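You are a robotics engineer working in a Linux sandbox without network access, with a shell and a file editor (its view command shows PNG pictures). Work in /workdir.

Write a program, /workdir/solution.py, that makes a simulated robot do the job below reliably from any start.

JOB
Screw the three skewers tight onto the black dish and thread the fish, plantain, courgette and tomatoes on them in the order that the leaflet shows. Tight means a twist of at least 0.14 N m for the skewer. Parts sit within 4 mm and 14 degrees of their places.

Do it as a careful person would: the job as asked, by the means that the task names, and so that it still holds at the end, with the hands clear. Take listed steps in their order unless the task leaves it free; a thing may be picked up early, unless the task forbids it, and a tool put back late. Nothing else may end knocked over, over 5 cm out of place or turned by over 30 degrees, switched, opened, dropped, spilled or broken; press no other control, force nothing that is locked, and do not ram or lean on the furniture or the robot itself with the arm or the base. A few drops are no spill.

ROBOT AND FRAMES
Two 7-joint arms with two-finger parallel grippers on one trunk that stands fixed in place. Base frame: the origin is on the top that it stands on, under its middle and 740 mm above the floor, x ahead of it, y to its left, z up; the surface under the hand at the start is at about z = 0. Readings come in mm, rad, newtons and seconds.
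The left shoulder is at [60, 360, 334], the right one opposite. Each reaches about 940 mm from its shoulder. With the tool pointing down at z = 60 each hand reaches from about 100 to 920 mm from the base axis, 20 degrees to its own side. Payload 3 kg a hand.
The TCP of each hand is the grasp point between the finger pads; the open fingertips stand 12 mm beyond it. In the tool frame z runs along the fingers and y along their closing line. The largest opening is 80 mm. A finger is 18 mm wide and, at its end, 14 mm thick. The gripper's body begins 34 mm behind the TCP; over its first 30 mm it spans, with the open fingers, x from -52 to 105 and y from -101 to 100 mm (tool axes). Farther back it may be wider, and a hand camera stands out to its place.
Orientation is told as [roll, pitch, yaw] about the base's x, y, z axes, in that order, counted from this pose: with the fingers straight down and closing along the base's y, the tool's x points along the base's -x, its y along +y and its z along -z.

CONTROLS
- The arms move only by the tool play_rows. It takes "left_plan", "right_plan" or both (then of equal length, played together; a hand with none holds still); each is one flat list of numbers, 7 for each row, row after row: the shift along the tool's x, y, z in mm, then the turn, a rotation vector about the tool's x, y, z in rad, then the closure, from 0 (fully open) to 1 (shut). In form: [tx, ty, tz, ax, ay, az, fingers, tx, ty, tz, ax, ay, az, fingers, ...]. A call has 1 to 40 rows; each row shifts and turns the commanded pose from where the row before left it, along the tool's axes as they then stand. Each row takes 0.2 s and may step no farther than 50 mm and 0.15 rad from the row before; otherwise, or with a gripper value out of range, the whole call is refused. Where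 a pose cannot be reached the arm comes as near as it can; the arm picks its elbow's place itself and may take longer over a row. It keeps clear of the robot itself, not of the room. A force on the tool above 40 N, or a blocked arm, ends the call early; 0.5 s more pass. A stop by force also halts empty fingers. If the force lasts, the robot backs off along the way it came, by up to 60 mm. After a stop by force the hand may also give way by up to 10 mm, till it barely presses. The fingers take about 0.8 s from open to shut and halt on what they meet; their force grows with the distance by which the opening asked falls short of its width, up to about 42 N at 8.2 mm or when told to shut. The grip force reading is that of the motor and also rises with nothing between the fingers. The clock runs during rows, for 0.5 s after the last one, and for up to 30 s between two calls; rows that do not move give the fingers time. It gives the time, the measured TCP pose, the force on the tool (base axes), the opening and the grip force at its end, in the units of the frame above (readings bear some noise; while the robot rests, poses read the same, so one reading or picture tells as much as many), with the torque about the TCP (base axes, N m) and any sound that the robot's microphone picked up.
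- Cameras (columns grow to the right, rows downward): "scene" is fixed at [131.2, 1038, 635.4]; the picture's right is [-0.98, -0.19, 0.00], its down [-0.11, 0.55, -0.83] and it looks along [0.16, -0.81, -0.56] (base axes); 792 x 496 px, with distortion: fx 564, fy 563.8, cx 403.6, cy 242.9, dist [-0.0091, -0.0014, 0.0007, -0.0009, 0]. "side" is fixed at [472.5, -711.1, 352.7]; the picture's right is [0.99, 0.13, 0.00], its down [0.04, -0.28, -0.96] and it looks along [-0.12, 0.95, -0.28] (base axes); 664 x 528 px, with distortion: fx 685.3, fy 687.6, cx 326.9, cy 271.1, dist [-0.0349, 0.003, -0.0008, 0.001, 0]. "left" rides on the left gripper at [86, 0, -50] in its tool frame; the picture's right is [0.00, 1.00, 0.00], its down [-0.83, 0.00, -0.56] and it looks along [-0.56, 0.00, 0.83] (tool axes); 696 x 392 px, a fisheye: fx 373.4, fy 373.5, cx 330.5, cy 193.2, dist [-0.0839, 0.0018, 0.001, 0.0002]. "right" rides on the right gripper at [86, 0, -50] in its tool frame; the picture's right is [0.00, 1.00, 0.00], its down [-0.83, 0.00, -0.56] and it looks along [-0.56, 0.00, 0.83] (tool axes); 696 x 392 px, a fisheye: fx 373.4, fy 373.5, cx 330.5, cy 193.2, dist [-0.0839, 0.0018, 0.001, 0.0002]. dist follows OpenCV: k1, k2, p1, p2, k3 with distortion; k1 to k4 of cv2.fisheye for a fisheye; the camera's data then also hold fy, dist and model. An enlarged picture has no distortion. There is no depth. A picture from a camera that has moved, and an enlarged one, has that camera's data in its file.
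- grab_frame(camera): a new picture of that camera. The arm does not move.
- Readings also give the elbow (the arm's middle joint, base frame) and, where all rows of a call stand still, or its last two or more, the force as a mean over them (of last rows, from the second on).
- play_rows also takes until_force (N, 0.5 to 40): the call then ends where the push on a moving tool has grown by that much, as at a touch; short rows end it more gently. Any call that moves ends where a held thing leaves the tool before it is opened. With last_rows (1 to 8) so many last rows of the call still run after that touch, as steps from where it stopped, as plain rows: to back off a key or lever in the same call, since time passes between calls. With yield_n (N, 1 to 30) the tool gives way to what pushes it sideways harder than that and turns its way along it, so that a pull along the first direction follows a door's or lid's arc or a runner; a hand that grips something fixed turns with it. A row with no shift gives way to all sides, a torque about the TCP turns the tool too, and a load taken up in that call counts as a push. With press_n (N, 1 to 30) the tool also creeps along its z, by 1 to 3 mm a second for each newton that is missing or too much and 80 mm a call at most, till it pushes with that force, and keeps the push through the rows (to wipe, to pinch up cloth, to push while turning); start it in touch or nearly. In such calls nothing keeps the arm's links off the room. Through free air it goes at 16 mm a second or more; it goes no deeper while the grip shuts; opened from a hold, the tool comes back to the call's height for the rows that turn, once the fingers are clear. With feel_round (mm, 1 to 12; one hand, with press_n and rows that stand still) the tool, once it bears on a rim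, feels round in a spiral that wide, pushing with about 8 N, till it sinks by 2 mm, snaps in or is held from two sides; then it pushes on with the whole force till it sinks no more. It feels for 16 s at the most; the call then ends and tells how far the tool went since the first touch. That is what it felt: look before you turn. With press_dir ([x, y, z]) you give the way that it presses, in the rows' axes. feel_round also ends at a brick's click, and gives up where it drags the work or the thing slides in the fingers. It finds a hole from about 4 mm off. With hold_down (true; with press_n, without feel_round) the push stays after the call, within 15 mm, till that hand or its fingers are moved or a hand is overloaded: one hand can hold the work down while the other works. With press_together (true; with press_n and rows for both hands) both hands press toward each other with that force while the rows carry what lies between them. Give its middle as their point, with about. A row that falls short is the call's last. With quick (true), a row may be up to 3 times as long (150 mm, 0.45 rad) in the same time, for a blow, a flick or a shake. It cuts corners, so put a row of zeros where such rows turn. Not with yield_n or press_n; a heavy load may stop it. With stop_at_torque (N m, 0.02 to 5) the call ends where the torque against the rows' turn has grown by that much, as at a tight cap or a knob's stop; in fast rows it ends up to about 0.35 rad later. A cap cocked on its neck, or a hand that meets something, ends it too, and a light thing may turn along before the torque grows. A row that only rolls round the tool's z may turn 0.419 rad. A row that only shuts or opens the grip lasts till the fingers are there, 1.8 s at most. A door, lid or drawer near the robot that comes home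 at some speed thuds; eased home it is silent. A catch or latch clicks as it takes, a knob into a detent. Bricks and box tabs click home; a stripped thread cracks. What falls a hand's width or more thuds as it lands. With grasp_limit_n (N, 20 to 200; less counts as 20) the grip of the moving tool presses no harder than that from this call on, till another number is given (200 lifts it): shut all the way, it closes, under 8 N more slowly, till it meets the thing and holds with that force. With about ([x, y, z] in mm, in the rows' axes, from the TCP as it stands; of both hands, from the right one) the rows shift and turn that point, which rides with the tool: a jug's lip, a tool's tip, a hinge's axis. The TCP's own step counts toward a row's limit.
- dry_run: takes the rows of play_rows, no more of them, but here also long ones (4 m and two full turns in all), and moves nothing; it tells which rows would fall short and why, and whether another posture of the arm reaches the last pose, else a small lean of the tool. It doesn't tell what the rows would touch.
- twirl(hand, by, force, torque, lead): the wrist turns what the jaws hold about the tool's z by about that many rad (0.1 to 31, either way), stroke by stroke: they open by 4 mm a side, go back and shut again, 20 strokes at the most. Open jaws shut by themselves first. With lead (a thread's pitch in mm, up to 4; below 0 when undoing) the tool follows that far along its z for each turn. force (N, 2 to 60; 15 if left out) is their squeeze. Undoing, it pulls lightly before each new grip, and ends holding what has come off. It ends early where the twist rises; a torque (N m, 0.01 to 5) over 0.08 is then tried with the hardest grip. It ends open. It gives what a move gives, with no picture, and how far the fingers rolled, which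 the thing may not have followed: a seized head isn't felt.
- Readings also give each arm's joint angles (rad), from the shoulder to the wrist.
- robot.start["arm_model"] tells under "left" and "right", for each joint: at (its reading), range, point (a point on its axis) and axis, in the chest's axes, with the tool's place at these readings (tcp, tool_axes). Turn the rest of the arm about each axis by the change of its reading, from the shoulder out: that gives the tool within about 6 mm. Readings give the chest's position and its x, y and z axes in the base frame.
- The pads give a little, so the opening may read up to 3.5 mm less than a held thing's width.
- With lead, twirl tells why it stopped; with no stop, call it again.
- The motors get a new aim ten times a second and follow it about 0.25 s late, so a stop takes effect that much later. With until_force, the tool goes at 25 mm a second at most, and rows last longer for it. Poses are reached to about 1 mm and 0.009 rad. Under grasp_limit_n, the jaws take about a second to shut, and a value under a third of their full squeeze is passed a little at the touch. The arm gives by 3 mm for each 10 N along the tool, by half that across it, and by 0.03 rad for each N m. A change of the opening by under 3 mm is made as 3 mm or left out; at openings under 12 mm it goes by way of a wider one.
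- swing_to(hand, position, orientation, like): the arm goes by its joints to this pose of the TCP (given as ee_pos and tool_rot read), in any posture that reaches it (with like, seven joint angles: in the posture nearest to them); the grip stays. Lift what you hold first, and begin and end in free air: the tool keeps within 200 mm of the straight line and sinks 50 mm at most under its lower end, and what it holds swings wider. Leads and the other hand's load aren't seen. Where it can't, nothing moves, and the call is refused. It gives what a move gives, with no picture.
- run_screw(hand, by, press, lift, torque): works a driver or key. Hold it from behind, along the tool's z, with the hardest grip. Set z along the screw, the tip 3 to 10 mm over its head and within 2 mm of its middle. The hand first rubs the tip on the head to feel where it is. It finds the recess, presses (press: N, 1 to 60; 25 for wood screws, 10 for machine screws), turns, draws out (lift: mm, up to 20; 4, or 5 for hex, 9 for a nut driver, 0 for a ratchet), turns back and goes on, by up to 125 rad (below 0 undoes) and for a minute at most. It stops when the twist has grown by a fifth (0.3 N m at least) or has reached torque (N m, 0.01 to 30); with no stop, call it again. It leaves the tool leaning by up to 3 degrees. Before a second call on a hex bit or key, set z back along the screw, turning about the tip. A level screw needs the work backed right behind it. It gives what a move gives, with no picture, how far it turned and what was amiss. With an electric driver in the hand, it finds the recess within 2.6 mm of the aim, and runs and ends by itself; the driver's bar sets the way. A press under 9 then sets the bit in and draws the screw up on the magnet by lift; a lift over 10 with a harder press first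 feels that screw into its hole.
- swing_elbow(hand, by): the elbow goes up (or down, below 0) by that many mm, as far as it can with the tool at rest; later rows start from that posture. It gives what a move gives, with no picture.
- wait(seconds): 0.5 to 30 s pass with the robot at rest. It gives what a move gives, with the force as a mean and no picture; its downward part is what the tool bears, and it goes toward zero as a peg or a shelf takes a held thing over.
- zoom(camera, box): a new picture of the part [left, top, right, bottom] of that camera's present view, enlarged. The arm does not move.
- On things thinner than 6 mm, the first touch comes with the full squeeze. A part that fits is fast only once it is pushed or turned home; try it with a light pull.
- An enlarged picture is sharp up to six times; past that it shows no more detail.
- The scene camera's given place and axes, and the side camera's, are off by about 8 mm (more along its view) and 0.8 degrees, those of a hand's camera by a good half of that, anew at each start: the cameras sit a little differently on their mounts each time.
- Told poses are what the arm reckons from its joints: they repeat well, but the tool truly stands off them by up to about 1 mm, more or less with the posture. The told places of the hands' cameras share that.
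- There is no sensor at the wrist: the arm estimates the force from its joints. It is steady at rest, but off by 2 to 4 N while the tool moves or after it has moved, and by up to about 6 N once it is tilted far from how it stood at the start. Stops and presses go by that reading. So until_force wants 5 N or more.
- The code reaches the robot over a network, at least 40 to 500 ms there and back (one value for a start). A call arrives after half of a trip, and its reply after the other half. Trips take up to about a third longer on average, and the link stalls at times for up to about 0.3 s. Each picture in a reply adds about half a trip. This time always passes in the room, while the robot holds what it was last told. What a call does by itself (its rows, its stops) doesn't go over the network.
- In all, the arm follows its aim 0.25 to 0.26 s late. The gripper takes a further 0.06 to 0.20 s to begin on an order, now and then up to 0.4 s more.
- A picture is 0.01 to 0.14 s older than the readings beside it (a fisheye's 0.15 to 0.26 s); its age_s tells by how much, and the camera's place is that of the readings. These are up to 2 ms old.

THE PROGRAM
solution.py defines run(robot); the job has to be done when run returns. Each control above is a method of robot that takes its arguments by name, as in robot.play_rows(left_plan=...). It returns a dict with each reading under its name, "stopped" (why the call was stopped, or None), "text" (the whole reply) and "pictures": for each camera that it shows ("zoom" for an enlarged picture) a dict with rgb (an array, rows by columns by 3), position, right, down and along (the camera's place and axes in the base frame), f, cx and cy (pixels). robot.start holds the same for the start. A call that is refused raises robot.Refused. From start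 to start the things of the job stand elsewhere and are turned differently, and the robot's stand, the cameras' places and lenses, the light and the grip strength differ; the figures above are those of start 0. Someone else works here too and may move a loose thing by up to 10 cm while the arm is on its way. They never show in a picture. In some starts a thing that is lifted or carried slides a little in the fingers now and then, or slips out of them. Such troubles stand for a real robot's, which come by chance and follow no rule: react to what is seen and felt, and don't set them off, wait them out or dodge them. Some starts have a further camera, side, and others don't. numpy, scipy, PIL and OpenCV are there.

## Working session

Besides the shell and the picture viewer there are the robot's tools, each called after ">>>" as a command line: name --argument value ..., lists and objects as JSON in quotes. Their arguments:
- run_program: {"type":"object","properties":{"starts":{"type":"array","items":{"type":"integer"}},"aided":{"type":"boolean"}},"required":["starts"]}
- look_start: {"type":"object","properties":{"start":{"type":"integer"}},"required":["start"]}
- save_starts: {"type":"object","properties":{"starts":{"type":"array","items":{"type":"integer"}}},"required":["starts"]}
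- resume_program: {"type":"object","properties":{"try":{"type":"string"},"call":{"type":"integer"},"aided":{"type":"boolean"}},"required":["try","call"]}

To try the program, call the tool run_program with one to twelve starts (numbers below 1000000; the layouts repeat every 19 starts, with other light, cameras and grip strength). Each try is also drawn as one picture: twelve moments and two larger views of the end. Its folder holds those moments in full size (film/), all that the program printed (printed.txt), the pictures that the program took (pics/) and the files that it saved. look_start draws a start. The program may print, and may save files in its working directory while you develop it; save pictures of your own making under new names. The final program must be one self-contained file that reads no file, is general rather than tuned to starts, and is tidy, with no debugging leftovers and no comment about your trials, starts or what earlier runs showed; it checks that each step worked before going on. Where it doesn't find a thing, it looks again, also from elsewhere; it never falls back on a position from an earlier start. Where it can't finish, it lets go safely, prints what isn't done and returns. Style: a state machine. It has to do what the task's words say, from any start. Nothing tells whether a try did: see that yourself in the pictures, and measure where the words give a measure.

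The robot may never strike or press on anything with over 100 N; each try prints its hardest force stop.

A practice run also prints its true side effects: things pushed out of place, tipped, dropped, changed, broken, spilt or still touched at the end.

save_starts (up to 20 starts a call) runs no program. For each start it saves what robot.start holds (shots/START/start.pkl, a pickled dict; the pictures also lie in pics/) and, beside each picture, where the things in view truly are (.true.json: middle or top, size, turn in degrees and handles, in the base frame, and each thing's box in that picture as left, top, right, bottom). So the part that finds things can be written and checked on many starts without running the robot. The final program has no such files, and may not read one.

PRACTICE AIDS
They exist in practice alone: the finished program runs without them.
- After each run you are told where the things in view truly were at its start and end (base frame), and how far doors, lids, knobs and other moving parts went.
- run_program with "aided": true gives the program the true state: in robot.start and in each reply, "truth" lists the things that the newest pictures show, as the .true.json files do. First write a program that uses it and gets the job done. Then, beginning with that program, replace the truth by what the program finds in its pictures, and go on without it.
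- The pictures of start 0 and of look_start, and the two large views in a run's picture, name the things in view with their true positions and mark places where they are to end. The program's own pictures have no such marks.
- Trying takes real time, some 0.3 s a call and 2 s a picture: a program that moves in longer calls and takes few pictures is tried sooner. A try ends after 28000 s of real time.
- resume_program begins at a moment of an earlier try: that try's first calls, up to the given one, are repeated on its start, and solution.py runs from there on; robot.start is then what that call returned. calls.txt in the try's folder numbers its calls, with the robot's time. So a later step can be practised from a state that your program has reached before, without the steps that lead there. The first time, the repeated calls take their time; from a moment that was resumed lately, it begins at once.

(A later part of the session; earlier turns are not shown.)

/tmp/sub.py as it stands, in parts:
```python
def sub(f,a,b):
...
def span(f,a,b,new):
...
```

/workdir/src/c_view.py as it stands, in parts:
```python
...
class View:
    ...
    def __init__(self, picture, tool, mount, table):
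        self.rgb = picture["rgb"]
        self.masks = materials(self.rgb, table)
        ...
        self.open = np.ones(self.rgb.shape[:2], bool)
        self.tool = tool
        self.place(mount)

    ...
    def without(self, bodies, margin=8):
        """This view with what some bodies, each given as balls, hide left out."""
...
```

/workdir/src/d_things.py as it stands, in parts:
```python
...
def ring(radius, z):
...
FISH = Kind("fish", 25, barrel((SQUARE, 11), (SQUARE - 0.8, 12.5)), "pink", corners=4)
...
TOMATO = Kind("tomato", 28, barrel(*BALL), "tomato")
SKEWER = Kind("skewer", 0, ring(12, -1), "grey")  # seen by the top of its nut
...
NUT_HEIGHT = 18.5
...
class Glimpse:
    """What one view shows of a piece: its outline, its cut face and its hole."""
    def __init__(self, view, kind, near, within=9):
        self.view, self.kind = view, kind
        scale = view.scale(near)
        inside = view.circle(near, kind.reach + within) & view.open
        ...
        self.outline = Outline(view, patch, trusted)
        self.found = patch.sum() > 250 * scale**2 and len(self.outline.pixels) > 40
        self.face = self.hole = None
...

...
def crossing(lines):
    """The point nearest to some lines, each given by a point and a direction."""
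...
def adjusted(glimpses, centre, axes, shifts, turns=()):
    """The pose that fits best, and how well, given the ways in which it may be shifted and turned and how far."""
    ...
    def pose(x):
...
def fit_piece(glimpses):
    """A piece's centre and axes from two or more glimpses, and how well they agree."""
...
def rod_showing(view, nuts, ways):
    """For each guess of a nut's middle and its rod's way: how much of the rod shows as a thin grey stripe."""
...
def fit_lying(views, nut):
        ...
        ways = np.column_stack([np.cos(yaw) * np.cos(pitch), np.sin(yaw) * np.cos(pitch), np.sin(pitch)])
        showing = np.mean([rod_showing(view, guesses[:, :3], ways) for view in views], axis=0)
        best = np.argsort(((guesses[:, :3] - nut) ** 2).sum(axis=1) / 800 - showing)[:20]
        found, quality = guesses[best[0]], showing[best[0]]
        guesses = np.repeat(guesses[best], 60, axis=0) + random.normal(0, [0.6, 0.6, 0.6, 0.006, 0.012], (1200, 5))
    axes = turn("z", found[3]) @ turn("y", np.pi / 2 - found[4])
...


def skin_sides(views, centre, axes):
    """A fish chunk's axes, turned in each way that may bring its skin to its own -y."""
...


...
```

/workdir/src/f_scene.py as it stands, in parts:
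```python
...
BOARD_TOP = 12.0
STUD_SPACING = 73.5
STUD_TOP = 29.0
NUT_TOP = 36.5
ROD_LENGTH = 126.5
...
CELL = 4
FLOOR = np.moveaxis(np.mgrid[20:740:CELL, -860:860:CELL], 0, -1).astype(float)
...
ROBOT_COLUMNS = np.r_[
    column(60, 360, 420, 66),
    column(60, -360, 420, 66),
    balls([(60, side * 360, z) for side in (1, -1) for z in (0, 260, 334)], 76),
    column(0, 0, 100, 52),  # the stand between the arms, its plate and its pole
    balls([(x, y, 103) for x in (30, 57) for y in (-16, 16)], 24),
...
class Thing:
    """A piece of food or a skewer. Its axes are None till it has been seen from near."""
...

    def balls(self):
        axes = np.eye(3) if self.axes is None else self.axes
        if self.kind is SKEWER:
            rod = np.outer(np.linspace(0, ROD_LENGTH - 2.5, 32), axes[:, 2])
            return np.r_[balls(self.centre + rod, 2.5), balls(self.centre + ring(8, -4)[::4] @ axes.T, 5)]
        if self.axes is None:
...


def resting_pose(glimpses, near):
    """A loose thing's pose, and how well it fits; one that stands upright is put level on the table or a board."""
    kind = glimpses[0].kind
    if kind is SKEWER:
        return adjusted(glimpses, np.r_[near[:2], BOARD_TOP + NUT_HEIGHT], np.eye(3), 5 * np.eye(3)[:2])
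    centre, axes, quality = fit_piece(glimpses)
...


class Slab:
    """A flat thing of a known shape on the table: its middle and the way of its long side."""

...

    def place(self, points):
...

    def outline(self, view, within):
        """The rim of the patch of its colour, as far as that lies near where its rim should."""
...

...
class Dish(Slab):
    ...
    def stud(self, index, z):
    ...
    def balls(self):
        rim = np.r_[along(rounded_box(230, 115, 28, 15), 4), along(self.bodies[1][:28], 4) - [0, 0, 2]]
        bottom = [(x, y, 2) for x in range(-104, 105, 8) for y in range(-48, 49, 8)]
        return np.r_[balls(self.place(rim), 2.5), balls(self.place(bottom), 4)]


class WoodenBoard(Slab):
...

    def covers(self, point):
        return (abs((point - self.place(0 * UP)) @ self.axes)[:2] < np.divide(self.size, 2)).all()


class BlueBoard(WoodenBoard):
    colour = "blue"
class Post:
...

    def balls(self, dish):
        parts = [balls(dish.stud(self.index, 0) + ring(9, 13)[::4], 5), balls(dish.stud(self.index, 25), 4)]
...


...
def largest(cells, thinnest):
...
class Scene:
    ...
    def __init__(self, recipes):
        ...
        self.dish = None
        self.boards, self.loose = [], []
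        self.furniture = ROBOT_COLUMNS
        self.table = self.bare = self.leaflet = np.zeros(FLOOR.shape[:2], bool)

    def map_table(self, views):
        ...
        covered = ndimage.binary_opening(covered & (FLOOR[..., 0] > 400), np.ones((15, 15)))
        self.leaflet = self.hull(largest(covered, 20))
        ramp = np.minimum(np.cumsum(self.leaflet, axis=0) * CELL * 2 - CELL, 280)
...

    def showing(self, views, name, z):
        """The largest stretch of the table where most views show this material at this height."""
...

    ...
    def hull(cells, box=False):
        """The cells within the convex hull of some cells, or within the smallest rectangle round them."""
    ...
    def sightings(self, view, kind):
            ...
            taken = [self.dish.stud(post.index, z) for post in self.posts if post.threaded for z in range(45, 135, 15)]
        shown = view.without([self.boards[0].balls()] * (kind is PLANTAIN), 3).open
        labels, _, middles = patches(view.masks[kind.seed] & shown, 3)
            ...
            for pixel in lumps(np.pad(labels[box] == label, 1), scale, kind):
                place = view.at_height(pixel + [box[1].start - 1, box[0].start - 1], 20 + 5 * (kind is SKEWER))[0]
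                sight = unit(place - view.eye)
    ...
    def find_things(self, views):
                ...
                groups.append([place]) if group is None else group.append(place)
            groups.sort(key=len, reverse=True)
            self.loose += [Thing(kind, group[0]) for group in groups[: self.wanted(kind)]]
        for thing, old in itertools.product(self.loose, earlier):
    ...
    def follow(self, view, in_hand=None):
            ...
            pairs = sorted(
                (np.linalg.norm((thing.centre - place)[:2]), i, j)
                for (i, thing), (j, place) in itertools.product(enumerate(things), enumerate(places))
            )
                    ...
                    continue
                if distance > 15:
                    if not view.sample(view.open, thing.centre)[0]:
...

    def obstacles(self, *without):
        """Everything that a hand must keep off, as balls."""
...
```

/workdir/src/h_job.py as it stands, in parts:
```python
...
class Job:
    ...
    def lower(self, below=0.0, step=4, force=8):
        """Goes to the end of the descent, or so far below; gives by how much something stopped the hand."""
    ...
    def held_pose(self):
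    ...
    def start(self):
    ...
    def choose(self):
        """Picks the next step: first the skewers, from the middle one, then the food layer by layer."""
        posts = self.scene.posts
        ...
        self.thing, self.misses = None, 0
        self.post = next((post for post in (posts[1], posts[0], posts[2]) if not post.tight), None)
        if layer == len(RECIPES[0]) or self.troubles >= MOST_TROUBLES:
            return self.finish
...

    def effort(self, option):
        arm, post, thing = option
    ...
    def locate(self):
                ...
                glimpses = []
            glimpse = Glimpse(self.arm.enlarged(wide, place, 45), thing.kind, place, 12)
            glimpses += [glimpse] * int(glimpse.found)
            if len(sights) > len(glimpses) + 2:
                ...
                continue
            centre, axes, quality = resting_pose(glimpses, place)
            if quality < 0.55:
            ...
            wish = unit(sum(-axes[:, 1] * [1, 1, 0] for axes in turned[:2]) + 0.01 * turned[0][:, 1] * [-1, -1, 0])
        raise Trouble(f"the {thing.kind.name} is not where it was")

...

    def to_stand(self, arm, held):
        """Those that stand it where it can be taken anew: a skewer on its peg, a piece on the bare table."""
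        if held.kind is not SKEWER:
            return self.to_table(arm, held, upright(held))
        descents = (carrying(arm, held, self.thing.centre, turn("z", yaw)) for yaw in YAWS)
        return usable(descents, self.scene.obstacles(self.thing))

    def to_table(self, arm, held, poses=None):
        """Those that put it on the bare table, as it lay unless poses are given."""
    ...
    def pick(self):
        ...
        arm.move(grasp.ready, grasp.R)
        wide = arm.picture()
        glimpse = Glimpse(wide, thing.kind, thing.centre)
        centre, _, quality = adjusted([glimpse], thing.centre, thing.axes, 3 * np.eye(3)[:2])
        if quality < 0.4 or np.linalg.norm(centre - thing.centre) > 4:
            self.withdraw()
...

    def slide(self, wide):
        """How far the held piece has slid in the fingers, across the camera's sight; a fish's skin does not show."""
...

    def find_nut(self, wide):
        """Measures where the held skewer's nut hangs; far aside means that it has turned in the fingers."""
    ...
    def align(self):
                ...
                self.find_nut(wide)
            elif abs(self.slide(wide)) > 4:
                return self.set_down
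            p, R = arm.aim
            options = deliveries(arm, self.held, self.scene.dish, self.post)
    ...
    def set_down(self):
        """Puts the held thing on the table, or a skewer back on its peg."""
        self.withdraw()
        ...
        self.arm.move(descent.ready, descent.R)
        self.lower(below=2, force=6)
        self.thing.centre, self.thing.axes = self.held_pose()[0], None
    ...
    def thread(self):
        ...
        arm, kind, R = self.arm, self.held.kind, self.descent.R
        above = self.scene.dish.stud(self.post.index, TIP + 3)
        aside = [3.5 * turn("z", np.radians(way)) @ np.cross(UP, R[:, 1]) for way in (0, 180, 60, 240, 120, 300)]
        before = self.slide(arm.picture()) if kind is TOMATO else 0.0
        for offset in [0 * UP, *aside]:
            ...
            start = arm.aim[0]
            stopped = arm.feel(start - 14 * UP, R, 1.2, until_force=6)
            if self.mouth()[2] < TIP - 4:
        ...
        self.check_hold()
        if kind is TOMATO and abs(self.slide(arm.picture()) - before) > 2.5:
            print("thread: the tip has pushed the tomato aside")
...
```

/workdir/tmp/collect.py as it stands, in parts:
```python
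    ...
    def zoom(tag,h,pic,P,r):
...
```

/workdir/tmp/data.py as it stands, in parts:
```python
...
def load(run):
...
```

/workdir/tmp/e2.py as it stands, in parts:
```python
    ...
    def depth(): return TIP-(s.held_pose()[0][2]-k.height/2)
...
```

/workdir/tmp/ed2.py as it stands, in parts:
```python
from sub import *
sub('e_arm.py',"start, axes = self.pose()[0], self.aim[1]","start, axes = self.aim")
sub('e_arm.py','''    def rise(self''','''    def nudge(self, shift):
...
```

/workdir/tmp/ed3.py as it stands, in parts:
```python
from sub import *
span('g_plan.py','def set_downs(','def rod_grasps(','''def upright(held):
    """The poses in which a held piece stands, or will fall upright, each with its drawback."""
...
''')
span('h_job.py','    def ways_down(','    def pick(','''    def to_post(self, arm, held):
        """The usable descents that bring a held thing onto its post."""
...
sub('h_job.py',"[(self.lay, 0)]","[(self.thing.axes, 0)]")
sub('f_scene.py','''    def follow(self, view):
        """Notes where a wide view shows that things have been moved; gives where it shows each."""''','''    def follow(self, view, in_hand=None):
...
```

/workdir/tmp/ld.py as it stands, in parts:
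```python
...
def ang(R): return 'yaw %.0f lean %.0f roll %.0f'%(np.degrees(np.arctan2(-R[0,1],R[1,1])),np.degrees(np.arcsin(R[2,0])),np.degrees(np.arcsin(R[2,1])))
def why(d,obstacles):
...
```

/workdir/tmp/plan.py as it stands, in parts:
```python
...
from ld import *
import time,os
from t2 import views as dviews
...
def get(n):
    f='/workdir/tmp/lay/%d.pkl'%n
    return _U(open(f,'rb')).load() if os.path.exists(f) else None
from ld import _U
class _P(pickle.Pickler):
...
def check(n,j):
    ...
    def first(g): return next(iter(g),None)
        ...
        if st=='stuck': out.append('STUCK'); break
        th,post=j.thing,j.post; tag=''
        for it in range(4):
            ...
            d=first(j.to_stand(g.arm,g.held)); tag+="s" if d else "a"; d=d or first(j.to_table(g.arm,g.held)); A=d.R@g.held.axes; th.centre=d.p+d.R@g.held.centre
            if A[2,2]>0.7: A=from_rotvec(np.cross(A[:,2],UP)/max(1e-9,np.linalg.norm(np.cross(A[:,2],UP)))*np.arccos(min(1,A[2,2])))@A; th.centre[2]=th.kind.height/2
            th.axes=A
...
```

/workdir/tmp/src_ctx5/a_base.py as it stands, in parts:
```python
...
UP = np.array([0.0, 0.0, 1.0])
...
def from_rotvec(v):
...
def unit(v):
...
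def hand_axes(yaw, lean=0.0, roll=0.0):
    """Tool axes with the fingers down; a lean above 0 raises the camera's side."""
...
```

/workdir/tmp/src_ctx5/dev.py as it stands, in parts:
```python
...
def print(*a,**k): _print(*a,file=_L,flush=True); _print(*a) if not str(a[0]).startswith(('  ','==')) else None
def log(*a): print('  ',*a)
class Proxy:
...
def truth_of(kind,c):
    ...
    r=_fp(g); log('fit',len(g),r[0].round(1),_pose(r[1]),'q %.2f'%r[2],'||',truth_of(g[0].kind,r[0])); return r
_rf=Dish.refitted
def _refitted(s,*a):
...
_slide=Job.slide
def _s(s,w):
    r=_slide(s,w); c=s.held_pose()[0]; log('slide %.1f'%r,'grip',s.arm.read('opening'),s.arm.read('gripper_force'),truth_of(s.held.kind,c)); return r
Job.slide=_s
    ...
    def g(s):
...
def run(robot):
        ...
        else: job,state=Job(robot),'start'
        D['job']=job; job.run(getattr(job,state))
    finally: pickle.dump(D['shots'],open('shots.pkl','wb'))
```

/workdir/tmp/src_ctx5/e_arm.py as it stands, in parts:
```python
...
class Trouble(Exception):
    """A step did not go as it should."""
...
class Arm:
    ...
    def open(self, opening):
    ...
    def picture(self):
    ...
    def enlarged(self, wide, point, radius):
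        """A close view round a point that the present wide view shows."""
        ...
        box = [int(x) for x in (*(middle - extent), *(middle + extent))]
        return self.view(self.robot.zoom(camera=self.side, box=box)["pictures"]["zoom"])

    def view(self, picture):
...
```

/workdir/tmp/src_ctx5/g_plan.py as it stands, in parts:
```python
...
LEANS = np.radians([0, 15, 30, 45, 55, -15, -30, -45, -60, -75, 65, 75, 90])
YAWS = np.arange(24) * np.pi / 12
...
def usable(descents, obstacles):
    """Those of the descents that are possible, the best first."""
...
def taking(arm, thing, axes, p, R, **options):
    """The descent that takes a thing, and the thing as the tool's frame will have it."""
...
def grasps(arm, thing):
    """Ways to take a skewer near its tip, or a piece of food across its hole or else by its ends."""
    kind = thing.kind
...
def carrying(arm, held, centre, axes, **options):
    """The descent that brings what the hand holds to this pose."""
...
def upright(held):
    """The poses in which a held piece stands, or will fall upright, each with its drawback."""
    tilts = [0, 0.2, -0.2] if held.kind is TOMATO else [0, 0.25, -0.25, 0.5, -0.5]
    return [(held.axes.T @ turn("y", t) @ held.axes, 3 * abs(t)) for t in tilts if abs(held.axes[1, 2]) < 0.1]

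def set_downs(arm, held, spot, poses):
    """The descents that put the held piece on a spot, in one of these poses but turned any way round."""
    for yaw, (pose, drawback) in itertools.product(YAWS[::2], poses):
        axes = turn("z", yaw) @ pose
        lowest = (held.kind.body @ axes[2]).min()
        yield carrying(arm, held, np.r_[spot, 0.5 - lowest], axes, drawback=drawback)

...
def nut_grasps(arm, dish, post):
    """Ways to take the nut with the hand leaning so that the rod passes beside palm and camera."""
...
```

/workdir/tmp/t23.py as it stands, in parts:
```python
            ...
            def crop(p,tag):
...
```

```bash
cd /workdir/tmp && export OMP_NUM_THREADS=1 && cat > ed.py <<'E'
from sub import *
# --- things
sub('d_things.py','''        self.view, self.kind = view, kind
        scale''','''        self.view, self.kind, self.sight = view, kind, unit(near - view.eye)
        scale''')
sub('d_things.py','patch.sum() > 250 * scale**2','patch.sum() > (120 if kind is SKEWER else 250) * scale**2')
sub('d_things.py','''def skin_sides(''','''def fit_skewer(glimpses):
    """The pose of a skewer that stands or lies, and how well the glimpses agree."""
    nut = crossing([(g.view.eye, g.sight) for g in glimpses])
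    standing = adjusted(glimpses, nut, np.eye(3), 5 * np.eye(3))
    views = [g.view.wide for g in glimpses]
    if standing[2] > 0.55 or rod_showing(views[-1], nut[None], UP[None]) > 0.6:
        return standing
    return fit_lying(views, nut - 6 * UP)  # what shows of a lying nut is its lit upper side


def skin_sides(''')
sub('d_things.py','''        showing = np.mean([rod_showing(view, guesses[:, :3], ways) for view in views], axis=0)
        best = np.argsort(((guesses[:, :3] - nut) ** 2).sum(axis=1) / 800 - showing)[:20]
        found, quality = guesses[best[0]], showing[best[0]]
''','''        showing = np.array([rod_showing(view, guesses[:, :3], ways) for view in views])
        best = np.argsort(((guesses[:, :3] - nut) ** 2).sum(axis=1) / 800 - showing.mean(axis=0))[:20]
        found, quality = guesses[best[0]], showing[:, best[0]].min()
''')
sub('c_view.py','        self.tool = tool\n','        self.tool, self.wide = tool, None\n')
sub('e_arm.py','''        return self.view(self.robot.zoom(camera=self.side, box=box)["pictures"]["zoom"])''','''        close = self.view(self.robot.zoom(camera=self.side, box=box)["pictures"]["zoom"])
        close.wide = wide
        return close''')
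# --- scene
sub('f_scene.py','STUD_TOP = 29.0\n','DISH_FLOOR = 6.0\n')
sub('f_scene.py','''    def balls(self):
        axes = np.eye(3) if''','''    def depth(self):
        """How far its lowest part lies under its centre."""
        nut = np.r_[ring(12.5, 0), ring(12.5, -NUT_HEIGHT)]
        return -((nut if self.kind is SKEWER else self.kind.body) @ self.axes[2]).min()

    def lies(self):
        return self.axes[2, 2] < 0.7

    def balls(self):
        axes = np.eye(3) if''')
sub('f_scene.py','''            return np.r_[balls(self.centre + rod, 2.5), balls(self.centre + ring(8, -4)[::4] @ axes.T, 5)]''',
'''            nut = np.r_[ring(8, -4), ring(8, 4 - NUT_HEIGHT)][::4] @ axes.T
            return np.r_[balls(self.centre + rod, 2.5), balls(self.centre + nut, 5)]''')
span('f_scene.py','def resting_pose(','class Slab','')
sub('f_scene.py','''    def outline(self, view, within):''','''    def covers(self, point):
        return (abs((point - self.place(0 * UP)) @ self.axes)[:2] < np.divide(self.size, 2)).all()

    def outline(self, view, within):''')
sub('f_scene.py','''1.5)

    def covers(self, point):
        return (abs((point - self.place(0 * UP)) @ self.axes)[:2] < np.divide(self.size, 2)).all()
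''','1.5)\n')
sub('f_scene.py','(x, y, 2) for x in range(-104','(x, y, DISH_FLOOR - 4) for x in range(-104')
sub('f_scene.py','''        self.boards, self.loose = [], []
''','''        self.boards, self.loose, self.unconfirmed = [], [], []
''')
sub('f_scene.py','''        self.table = self.bare = self.leaflet = np''','''        self.table = self.bare = np''')
span('f_scene.py','        self.leaflet = self.hull(','    def showing','''        covered = self.hull(largest(covered, 20))
        ramp = np.minimum(np.cumsum(covered, axis=0) * CELL * 2 - CELL, 280)
        leaflet = balls(np.c_[FLOOR[covered], ramp[covered]], 1.5)
        self.furniture = np.vstack([ROBOT_COLUMNS, leaflet, *(board.balls() for board in self.boards)])
        self.table = ndimage.binary_erosion(self.table & ~covered, iterations=4, border_value=1)

''')
span('f_scene.py','        if kind is SKEWER:\n            taken','        shown = view.without','''        taken = [self.dish.stud(post.index, z) for post in self.posts for z in post.heights(kind)]
''')
sub('f_scene.py','''    def balls(self, dish):''','''    def heights(self, kind):
        """The heights at which it has something of this kind's colour."""
        if kind is SKEWER:
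            return [25, NUT_TOP] if self.has_skewer else [25]
        tops = [self.level(n + 1) for n in range(self.threaded) if self.recipe[n] is kind]
        return [top - down for top in tops for down in (0, kind.height)]

    def balls(self, dish):''')
sub('f_scene.py','20 + 5 * (kind is SKEWER))[0]','28 if kind is SKEWER else 20)[0]')
sub('f_scene.py','''            groups.sort(key=len, reverse=True)
''','''            doubts = np.reshape([thing.centre for thing in self.unconfirmed if thing.kind is kind], (-1, 3))
            groups.sort(key=lambda group: -len(group) / 3 ** (np.linalg.norm(doubts - group[0], axis=1) < 25).sum())
''')
sub('f_scene.py','''                (np.linalg.norm((thing.centre - place)[:2]), i, j)
''','''                (np.linalg.norm(np.cross(thing.centre - place, unit(place - view.eye))), i, j)
''')
sub('f_scene.py','if distance > 15:','if distance > 17:')
sub('f_scene.py','''    def obstacles(''','''    def ground(self, point):
        """The height of what a thing stands on at a point."""
        return DISH_FLOOR if self.dish.covers(point) else BOARD_TOP * any(board.covers(point) for board in self.boards)

    def resting_pose(self, glimpses):
        """A loose thing's pose, and how well it fits; one that stands nearly level on the ground is put so."""
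        kind = glimpses[0].kind
        centre, axes, quality = fit_skewer(glimpses) if kind is SKEWER else fit_piece(glimpses)
        up = axes[:, np.abs(axes[2]).argmax() if kind is FISH else 2]
        if abs(up[2]) < np.cos(np.radians(9)):
            return centre, axes, quality
        level = from_rotvec(np.cross(up, UP) * np.sign(up[2])) @ axes
        height = self.ground(centre) + Thing(kind, centre, level).depth()
        if abs(centre[2] - height) < 5:
            centre[2] = height
        return adjusted(glimpses, centre, level, 3 * np.eye(3)[:2], [0.1 * UP] * (kind.corners > 0))[:2] + (quality,)

    def beside(self, thing):
        """The pieces that lie so near a thing that their patches may run into its own."""
        near = [other for other in self.loose if np.linalg.norm(other.centre - thing.centre) < 55]
        return [other.balls() for other in near if other is not thing and other.kind is not SKEWER]

    def obstacles(''')
# --- plan
sub('g_plan.py','''    if kind is SKEWER:
        p = thing.centre + GRIP''','''    if kind is SKEWER and thing.lies():
        for spin, lean, far, lift in itertools.product(YAWS, LEANS[-2:], (36, 48, 60, 75), (2, 4, 6, 8)):
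            R = thing.axes @ hand_axes(spin, lean)
            if R[2, 2] < -0.65:
                p = thing.centre + far * thing.axes[:, 2] - lift * R[:, 2]
                yield taking(arm, thing, thing.axes, p, R, back=-45 * R[:, 2], drawback=lift / 5 + far / 60)
        return
    if kind is SKEWER:
        p = thing.centre + GRIP''')
sub('g_plan.py','"""Ways to take a skewer near its tip, or a piece of food across its hole or else by its ends."""','"""Ways to take a skewer by its rod, or a piece of food across its hole or else by its ends."""')
sub('g_plan.py','''    """The poses in which a held piece stands, or will fall upright, each with its drawback."""
    tilts = [0, 0.2, -0.2] if held.kind is TOMATO else [0, 0.25, -0.25, 0.5, -0.5]
''','''    """The poses in which a held thing stands, or will fall upright, each with its drawback."""
    tilts = {SKEWER: [0], TOMATO: [0, 0.2, -0.2]}.get(held.kind, [0, 0.25, -0.25, 0.5, -0.5])
''')
sub('g_plan.py','''        lowest = (held.kind.body @ axes[2]).min()
        yield carrying(arm, held, np.r_[spot, 0.5 - lowest], axes, drawback=drawback)''','''        yield carrying(arm, held, np.r_[spot, Thing(held.kind, 0 * UP, axes).depth() + 0.5], axes, drawback=drawback)''')
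sub('g_plan.py','put the held piece on a spot','put the held thing on a spot')
# --- job
span('h_job.py','            glimpse = Glimpse(self.arm.enlarged(wide, place, 45), thing.kind, place, 12)','            glimpses +=','''            close = self.arm.enlarged(wide, place, 45).without(self.scene.beside(thing))
            glimpse = Glimpse(close, thing.kind, place, 12)
''')
sub('h_job.py','resting_pose(glimpses, place)','self.scene.resting_pose(glimpses)')
sub('h_job.py','''        raise Trouble(f"the {thing.kind.name} is not where it was")''','''        self.scene.unconfirmed.append(thing)
        raise Trouble(f"the {thing.kind.name} is not where it was")''')
span('h_job.py','    def to_stand(','    def to_table','''    def to_stand(self, arm, held):
        """Those that stand it upright on the bare table, where it can be taken anew."""
        return self.to_table(arm, held, upright(held))

''')
span('h_job.py','        wide = arm.picture()\n        glimpse = Glimpse(wide, thing.kind','        if quality < 0.4 or','''        centre, quality = thing.centre, 1.0
        if not (thing.kind is SKEWER and thing.lies()):
            glimpse = Glimpse(arm.picture().without(self.scene.beside(thing)), thing.kind, thing.centre)
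            centre, _, quality = adjusted([glimpse], thing.centre, thing.axes, 3 * np.eye(3)[:2])
''')
sub('h_job.py','''            elif abs(self.slide(wide)) > 4:
                return self.set_down
''','')
span('h_job.py','    def slide(','    def find_nut','''    def slide(self):
        """How far the held piece shows to have slid in the fingers, across the camera's sight."""
        wide, (centre, axes), R = self.arm.picture(), self.held_pose(), self.arm.pose()[1]
        across = unit(np.cross(centre - wide.eye, R[:, 1]))
        found = adjusted([Glimpse(wide, self.held.kind, centre, 14)], centre, axes, [4 * across, R[:, 1]])[0]
        return (found - centre) @ across

''')
sub('h_job.py','self.slide(arm.picture()) if','self.slide() if')
sub('h_job.py','self.slide(arm.picture()) - before','self.slide() - before')
sub('h_job.py','TIP + 3)','TIP + 8)')
sub('h_job.py','start - 14 * UP','start - 19 * UP')
sub('h_job.py','"""Puts the held thing on the table, or a skewer back on its peg."""','"""Puts the held thing on the table."""')
sub('h_job.py','self.lower(below=2, force=6)','self.lower(below=8 if self.held.kind is SKEWER else 2, step=2, force=6)')
sub('h_job.py','''        self.post = next((post for post in (posts[1], posts[0], posts[2]) if not post.tight), None)
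''','''        self.post = self.next_post()
''')
sub('h_job.py','first the skewers, from the middle one, then','first the skewers, then')
sub('h_job.py','''    def effort(''','''    def next_post(self):
        """The post to work on, in an order that leaves a way to every nut; if it can be, the middle one first."""
        posts = [post for post in self.scene.posts if not post.tight]
        posts.sort(key=lambda post: (not post.has_skewer, post.index != 1))
        if len(posts) > 1 and not posts[0].has_skewer:
            for order in itertools.permutations(posts):
                if all(self.nut_in_reach(post, order[:i]) for i, post in enumerate(order)):
                    return order[0]
        return posts[0] if posts else None

    def nut_in_reach(self, post, standing):
        dish = self.scene.dish
        skewers = [Thing(SKEWER, dish.stud(other.index, NUT_TOP)).balls() for other in standing]
        obstacles = np.vstack([self.scene.obstacles(post), *skewers])
        return any(any(usable(nut_grasps(arm, dish, post), obstacles)) for arm in self.arms)

    def effort(''')
sub('dev.py','def _s(s,w):\n    r=_slide(s,w)','def _s(s):\n    r=_slide(s)')
sub('dev.py','''_rf=Dish''','''_fl=fit_lying
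def fit_lying(v,n):
    r=_fl(v,n); log('lying',r[0].round(1),r[1][:,2].round(2),'q %.2f'%r[2],'||',truth_of(SKEWER,r[0]+54*r[1][:,2]-54*UP)); return r
_rf=Dish''')
E
python ed.py && cat > up.py <<'E'
def upgrade(j):
    import numpy as np
    from scipy import ndimage
    sc=j.scene
    if not hasattr(sc,'unconfirmed'):
        sc.unconfirmed=[]; sc.table=ndimage.binary_erosion(sc.table&~sc.leaflet,iterations=4,border_value=1)
    return j
E
sed -i "s/    return _U(open(f,'rb')).load() if os.path.exists(f) else None/    return upgrade(_U(open(f,'rb')).load()) if os.path.exists(f) else None/; s/^import time,os/import time,os\nfrom up import upgrade/" plan.py
sed -i "s/D\['job'\]=job; job.run/if RESUME: _sys.path.insert(0,'\/workdir\/tmp'); __import__('up').upgrade(job)\n        D['job']=job; job.run/" ../src/dev.py
sed -i "s/        th,post=j.thing,j.post; tag=''/        th,post=j.thing,j.post; tag=''\n        if th.axes is None: th.axes=np.eye(3); tag='?'/" plan.py
sed -i "s/th.centre\[2\]=th.kind.height\/2/th.centre[2]=th.kind.height\/2 or 18.5/" plan.py
time python plan.py 4 15 16 10; cat ld.py
```

```text
4 sR67 sR69 sR99 cR pR fL cL tL fR tR pR cR tR pL fR 18s
15 sR99 sR99 sR99 pR cR fL tL cL fR? tR cL pL tL fR pL 14s
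16 sR99 sR99 sR99 pR cR fR fR tR cR cR tR pL tL fL pL 9s
10 sR99 sR99 sR99 pR cR fR fR tR cR tR cR pL fL pL tRX[ 181. -404.] tRX[ 181. -404.] STUCK 10s
from sh import *
import h_job
class _U(pickle.Unpickler):
    def persistent_load(s,p): return KN[p[1]] if p[0]=='kind' else None if p[0]=='robot' else getattr(h_job,p[1]) if p[0]=='class' else p[1]
def state(run,n): return _U(open(sorted(glob.glob('/workdir/runs/%s/st_%04d_*.pkl'%(run,n)))[0],'rb')).load()
def ang(R): return 'yaw %.0f lean %.0f roll %.0f'%(np.degrees(np.arctan2(-R[0,1],R[1,1])),np.degrees(np.arcsin(R[2,0])),np.degrees(np.arcsin(R[2,1])))
def why(d,obstacles):
    obstacles=around(obstacles,d.p,400); j,boxes=d.arm.joints,hand_boxes(d.opening)
    g=gap(obstacles,d.p,d.R,boxes)
    if g<LEAST_GAP:
        k=np.argmin([gap(obstacles,d.p,d.R,b[None]) for b in boxes]); i=np.argmin([clearance(o[None],d.p,d.R,boxes[k][None]) for o in obstacles]); return 'end %.0f box %d %s'%(g,k,obstacles[i].round())
    q=j.posture(d.top,d.R)
    if q is None: return 'top reach'
    for p,R in [(p,d.R) for p in np.linspace(d.top,d.p,4)]+[(d.p,d.turned)]:
        q=j.solve(p,R,q,free=ELBOW_UP,margin=0.1)
        if q is None: return 'reach'
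        if arm_gap(d.arm,obstacles,q)<5: return 'arm gap'
    way=np.r_[np.linspace(d.p,d.ready,6),np.linspace(d.ready,d.top,12)[1:]]; gaps=[gap(obstacles,p,d.R,boxes) for p in way]
    if min(gaps)<LEAST_GAP: return 'way %d %.0f'%(np.argmin(gaps),min(gaps))
    if gaps[-1]<=CRUISE_GAP: return 'top gap %.0f'%gaps[-1]
    if gap(obstacles,d.p,d.turned,boxes)<LEAST_GAP: return 'turned'
    return 'OK'
if __name__=='__main__':
    j=state(sys.argv[1],int(sys.argv[2])); O=j.scene.obstacles(j.thing); print(j.thing.centre,j.thing.axes.T)
    for arm in j.arms:
        for d in list(grasps(arm,j.thing))[1::3]:
            w=why(d,O); print(arm.side,ang(d.R),d.held.axes[:,2].round(2),w,(any(j.to_post(arm,d.held)),any(j.to_stand(arm,d.held))) if w=='OK' else '') if arm.side in sys.argv or w=='OK' else 0
real	0m51.880s
user	0m51.760s
sys	0m0.104s
```

```bash
cd /workdir/tmp && export OMP_NUM_THREADS=1 && python t13.py 10 181 -404; python top.py 10; python - <<'E'
import pickle,numpy as np
s=pickle.load(open('/workdir/shots/10/start.pkl','rb')); m=s['arm_model']['right']
for k in m: print(k,np.round(m[k],2).tolist())
E
```

```text
[ 180.77 -403.51   13.97] [-0.  0.  1.]
left Counter({'box 5': 262, 'box 9': 140, 'box 7': 50, 'box 0': 48, 'box 2': 46, 'box 6': 20, 'top': 8, 'box 4': 2})
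[]
right Counter({'box 5': 262, 'box 9': 140, 'box 7': 50, 'box 0': 48, 'box 2': 46, 'box 6': 20, 'top': 4, 'reach': 4, 'box 4': 2})
[]
at [-0.16, -0.21, 0.01, 2.26, 0.0, 1.09, -0.15]
range [[-2.86, 2.86], [-1.73, 1.73], [-2.86, 2.86], [0.1, 3.04], [-2.86, 2.86], [-0.58, 3.12], [-3.65, 2.08]]
point [[60.0, -360.0, 0.0], [60.0, -360.0, 0.0], [-3.9, -349.8, 309.3], [75.9, -362.0, 326.2], [449.6, -419.4, 220.0], [449.6, -419.4, 220.0], [536.6, -432.8, 113.0]]
axis [[0.0, 0.0, 1.0], [0.16, 0.99, 0.0], [-0.2, 0.03, 0.98], [0.15, 0.99, -0.0], [0.87, -0.13, -0.47], [0.15, 0.99, 0.0], [0.0, 0.0, -1.0]]Traceback (most recent call last):
  File "/workdir/tmp/top.py", line 12, in <module>
    sheet([picture(get(int(a))) for a in sys.argv[1:]],2,860,'/workdir/tmp/a.png',sys.argv[1:])
           ~~~~~~~^^^^^^^^^^^^^
  File "/workdir/tmp/top.py", line 4, in picture
    sc=j.scene; k=2; im=np.zeros(FLOOR.shape[:2]+(3,),np.uint8); im[sc.table]=60; im[sc.bare]=(0,90,0); im[sc.wood]=(200,120,0); im[sc.leaflet]=255
                                                                                                           ^^^^^^^
AttributeError: 'Scene' object has no attribute 'wood'
Traceback (most recent call last):
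  File "<stdin>", line 3, in <module>
numpy._core._exceptions._UFuncOutputCastingError: Cannot cast ufunc 'multiply' output from dtype('float64') to dtype('bool') with casting rule 'same_kind'
```

View /workdir/tmp/a.png

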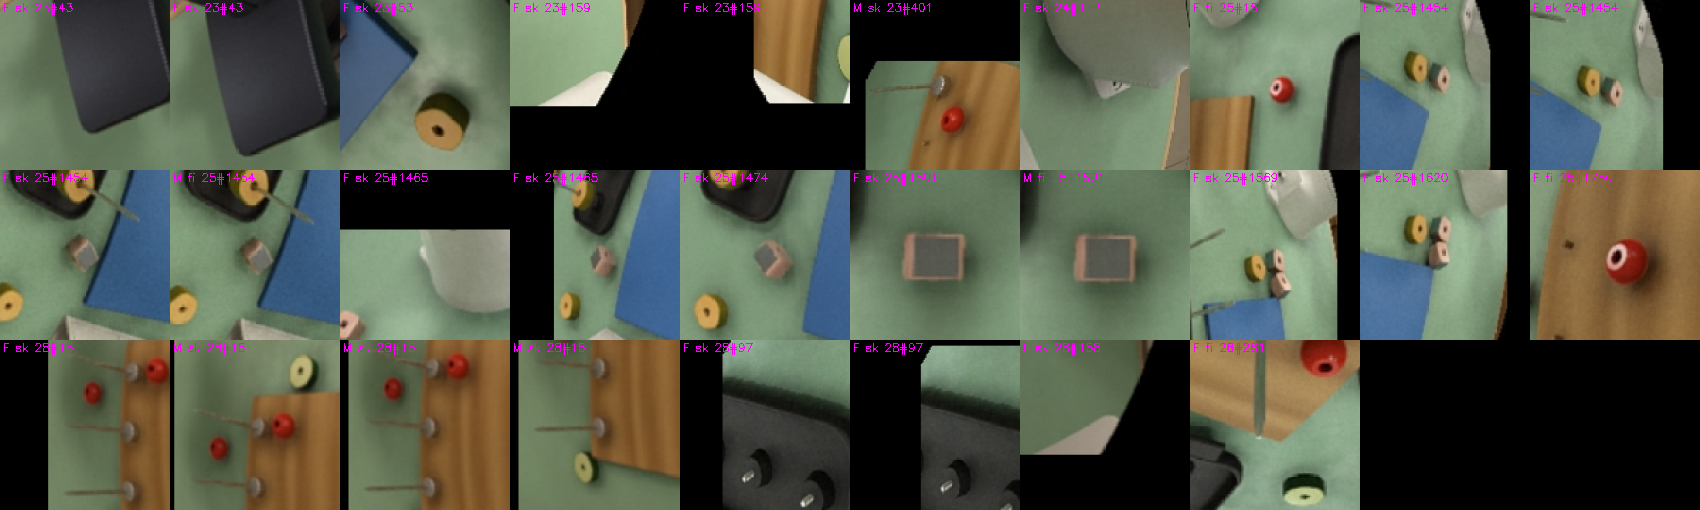

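```bash
cd /workdir/tmp && export OMP_NUM_THREADS=1 && sed -i 's/ im\[sc.wood\]=(200,120,0); im\[sc.leaflet\]=255//' top.py && python top.py 10 && python - <<'E'
from plan import *
j=get(10); th=min(j.scene.loose,key=lambda t:np.linalg.norm(t.centre[:2]-[181,-404])); j.scene.loose=[th]; O=j.scene.obstacles(th)
for arm in j.arms:
    for d in grasps(arm,th):
        w=why(d,O)
        if abs(d.p[2]-th.centre[2]-2)<0.9 and (not w.startswith('end') or int(w.split()[1])>-8): print(arm.side,ang(d.R),w)
E
ls /workdir/shots/10/pics
```

```text
000_left.json
000_left.png
000_left.true.json
000_right.json
000_right.png
000_right.true.json
000_scene.json
000_scene.png
000_scene.true.json
000_side.json
000_side.png
000_side.true.jsonTraceback (most recent call last):
  File "/workdir/tmp/top.py", line 12, in <module>
    sheet([picture(get(int(a))) for a in sys.argv[1:]],2,860,'/workdir/tmp/a.png',sys.argv[1:])
           ~~~~~~~^^^^^^^^^^^^^
  File "/workdir/tmp/top.py", line 7, in picture
    if b[3]>3 or not(sc.within(sc.wood|sc.leaflet,b)): cv2.circle(im,px(b),int(b[3]/CELL*k),(0,80,255),1)
                               ^^^^^^^
AttributeError: 'Scene' object has no attribute 'wood'
```

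View /workdir/tmp/a.png

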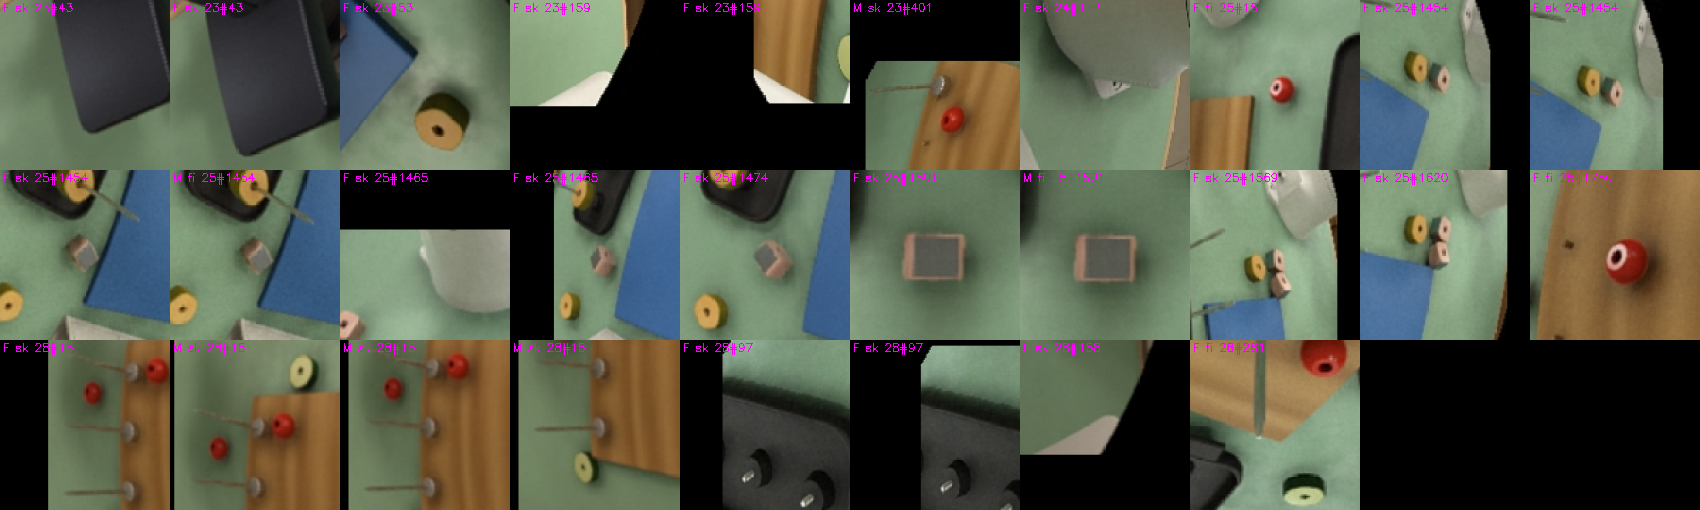

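```bash
cd /workdir/tmp && export OMP_NUM_THREADS=1 && sed -i 's/if b\[3\]>3 or not(sc.within(sc.wood|sc.leaflet,b)):/if 1:/' top.py && python top.py 10; python - <<'E'
from plan import *
j=get(10); th=min(j.scene.loose,key=lambda t:np.linalg.norm(t.centre[:2]-[181,-404])); j.scene.loose=[th]; O=j.scene.obstacles(th)
for arm in j.arms:
    for d in grasps(arm,th):
        w=why(d,O)
        if abs(d.p[2]-th.centre[2]-2)<0.9 and (not w.startswith('end') or int(w.split()[1])>-5): print(arm.side,ang(d.R),w)
print([b.numbers for b in j.scene.boards])
E
python -c "
from PIL import Image
a=Image.open('/workdir/shots/10/pics/000_side.png').convert('RGB'); b=Image.open('/workdir/tmp/a.png').convert('RGB').crop((0,0,860,420)); c=Image.new('RGB',(1530,530)); c.paste(a,(0,0)); c.paste(b,(668,0)); c.save('/workdir/tmp/a.png')"
```

```text
left yaw 122 lean -15 roll -0 end -2 box 2 [ 200. -380.   10.    2.]
left yaw 137 lean -15 roll -0 end -2 box 2 [ 200. -371.   10.    2.]
left yaw 152 lean 0 roll -0 end -2 box 2 [ 200. -374.   10.    2.]
left yaw 152 lean -15 roll -0 end -2 box 2 [ 200. -374.   10.    2.]
left yaw 167 lean 0 roll 0 end -1 box 9 [  60. -360.  260.   76.]
left yaw 167 lean -15 roll 0 end 2 box 2 [ 200. -368.   10.    2.]
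left yaw -178 lean -15 roll 0 top reach
left yaw -163 lean -15 roll 0 end -1 box 0 [ 200. -437.   10.    2.]
left yaw -88 lean 55 roll 0 end -2 box 0 [ 216. -395.   10.    2.]
left yaw -73 lean 30 roll 0 end -2 box 0 [ 200. -386.   10.    2.]
left yaw -73 lean 45 roll 0 end -2 box 0 [ 216. -389.   10.    2.]
left yaw -73 lean 55 roll 0 end -2 box 0 [ 216. -389.   10.    2.]
left yaw -58 lean 15 roll 0 end -2 box 0 [ 200. -380.   10.    2.]
left yaw -58 lean 30 roll 0 end -2 box 0 [ 200. -377.   10.    2.]
left yaw -58 lean 45 roll 0 end -2 box 0 [ 200. -380.   10.    2.]
left yaw -58 lean 55 roll 0 end -2 box 0 [ 200. -380.   10.    2.]
left yaw -43 lean 45 roll 0 end -2 box 0 [ 200. -371.   10.    2.]
left yaw -43 lean 55 roll 0 end -2 box 0 [ 200. -371.   10.    2.]
left yaw -28 lean 45 roll 0 end -2 box 0 [ 200. -374.   10.    2.]
left yaw -28 lean 55 roll 0 end -2 box 0 [ 200. -374.   10.    2.]
left yaw -13 lean 45 roll -0 end 2 box 0 [ 200. -368.   10.    2.]
left yaw -13 lean 55 roll -0 end -2 box 6 [ 270. -383.   10.    2.]
left yaw 2 lean 45 roll -0 end 2 box 0 [ 200. -380.   10.    2.]
left yaw 2 lean 55 roll -0 end -2 box 6 [ 264. -383.   10.    2.]
left yaw 17 lean 15 roll -0 end -1 box 2 [ 200. -437.   10.    2.]
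left yaw 17 lean 30 roll -0 end -1 box 2 [ 200. -437.   10.    2.]
left yaw 17 lean 45 roll -0 end -1 box 2 [ 200. -437.   10.    2.]
left yaw 17 lean 55 roll -0 end -2 box 6 [ 270. -407.   10.    2.]
left yaw 32 lean 30 roll -0 end -2 box 2 [ 200. -422.   10.    2.]
left yaw 32 lean 45 roll -0 end -2 box 2 [ 200. -422.   10.    2.]
left yaw 32 lean 55 roll -0 end -2 box 2 [ 200. -422.   10.    2.]
left yaw 47 lean 55 roll -0 end -2 box 2 [ 200. -419.   10.    2.]
right yaw 122 lean -15 roll -0 end -2 box 2 [ 200. -380.   10.    2.]
right yaw 137 lean -15 roll -0 end -2 box 2 [ 200. -371.   10.    2.]
right yaw 152 lean 0 roll -0 end -2 box 2 [ 200. -374.   10.    2.]
right yaw 152 lean -15 roll -0 end -2 box 2 [ 200. -374.   10.    2.]
right yaw 167 lean 0 roll 0 end -1 box 9 [  60. -360.  260.   76.]
right yaw 167 lean -15 roll 0 end 2 box 2 [ 200. -368.   10.    2.]
right yaw -178 lean -15 roll 0 top reach
right yaw -163 lean -15 roll 0 end -1 box 0 [ 200. -437.   10.    2.]
right yaw -88 lean 55 roll 0 end -2 box 0 [ 216. -395.   10.    2.]
right yaw -73 lean 30 roll 0 end -2 box 0 [ 200. -386.   10.    2.]
right yaw -73 lean 45 roll 0 end -2 box 0 [ 216. -389.   10.    2.]
right yaw -73 lean 55 roll 0 end -2 box 0 [ 216. -389.   10.    2.]
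right yaw -58 lean 15 roll 0 end -2 box 0 [ 200. -380.   10.    2.]
right yaw -58 lean 30 roll 0 end -2 box 0 [ 200. -377.   10.    2.]
right yaw -58 lean 45 roll 0 end -2 box 0 [ 200. -380.   10.    2.]
right yaw -58 lean 55 roll 0 end -2 box 0 [ 200. -380.   10.    2.]
right yaw -43 lean 45 roll 0 end -2 box 0 [ 200. -371.   10.    2.]
right yaw -43 lean 55 roll 0 end -2 box 0 [ 200. -371.   10.    2.]
right yaw -28 lean 45 roll 0 end -2 box 0 [ 200. -374.   10.    2.]
right yaw -28 lean 55 roll 0 end -2 box 0 [ 200. -374.   10.    2.]
right yaw -13 lean 45 roll -0 end 2 box 0 [ 200. -368.   10.    2.]
right yaw -13 lean 55 roll -0 end -2 box 6 [ 270. -383.   10.    2.]
right yaw 2 lean 45 roll -0 end 2 box 0 [ 200. -380.   10.    2.]
right yaw 2 lean 55 roll -0 end -2 box 6 [ 264. -383.   10.    2.]
right yaw 17 lean 15 roll -0 end -1 box 2 [ 200. -437.   10.    2.]
right yaw 17 lean 30 roll -0 end -1 box 2 [ 200. -437.   10.    2.]
right yaw 17 lean 45 roll -0 end -1 box 2 [ 200. -437.   10.    2.]
right yaw 17 lean 55 roll -0 end -2 box 6 [ 270. -407.   10.    2.]
right yaw 32 lean 30 roll -0 end -2 box 2 [ 200. -422.   10.    2.]
right yaw 32 lean 45 roll -0 end -2 box 2 [ 200. -422.   10.    2.]
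right yaw 32 lean 55 roll -0 end -2 box 2 [ 200. -422.   10.    2.]
right yaw 47 lean 55 roll -0 end -2 box 2 [ 200. -419.   10.    2.]
[array([ 317.76, -386.65,    3.13]), array([378.98, 142.62,   3.11])]
```

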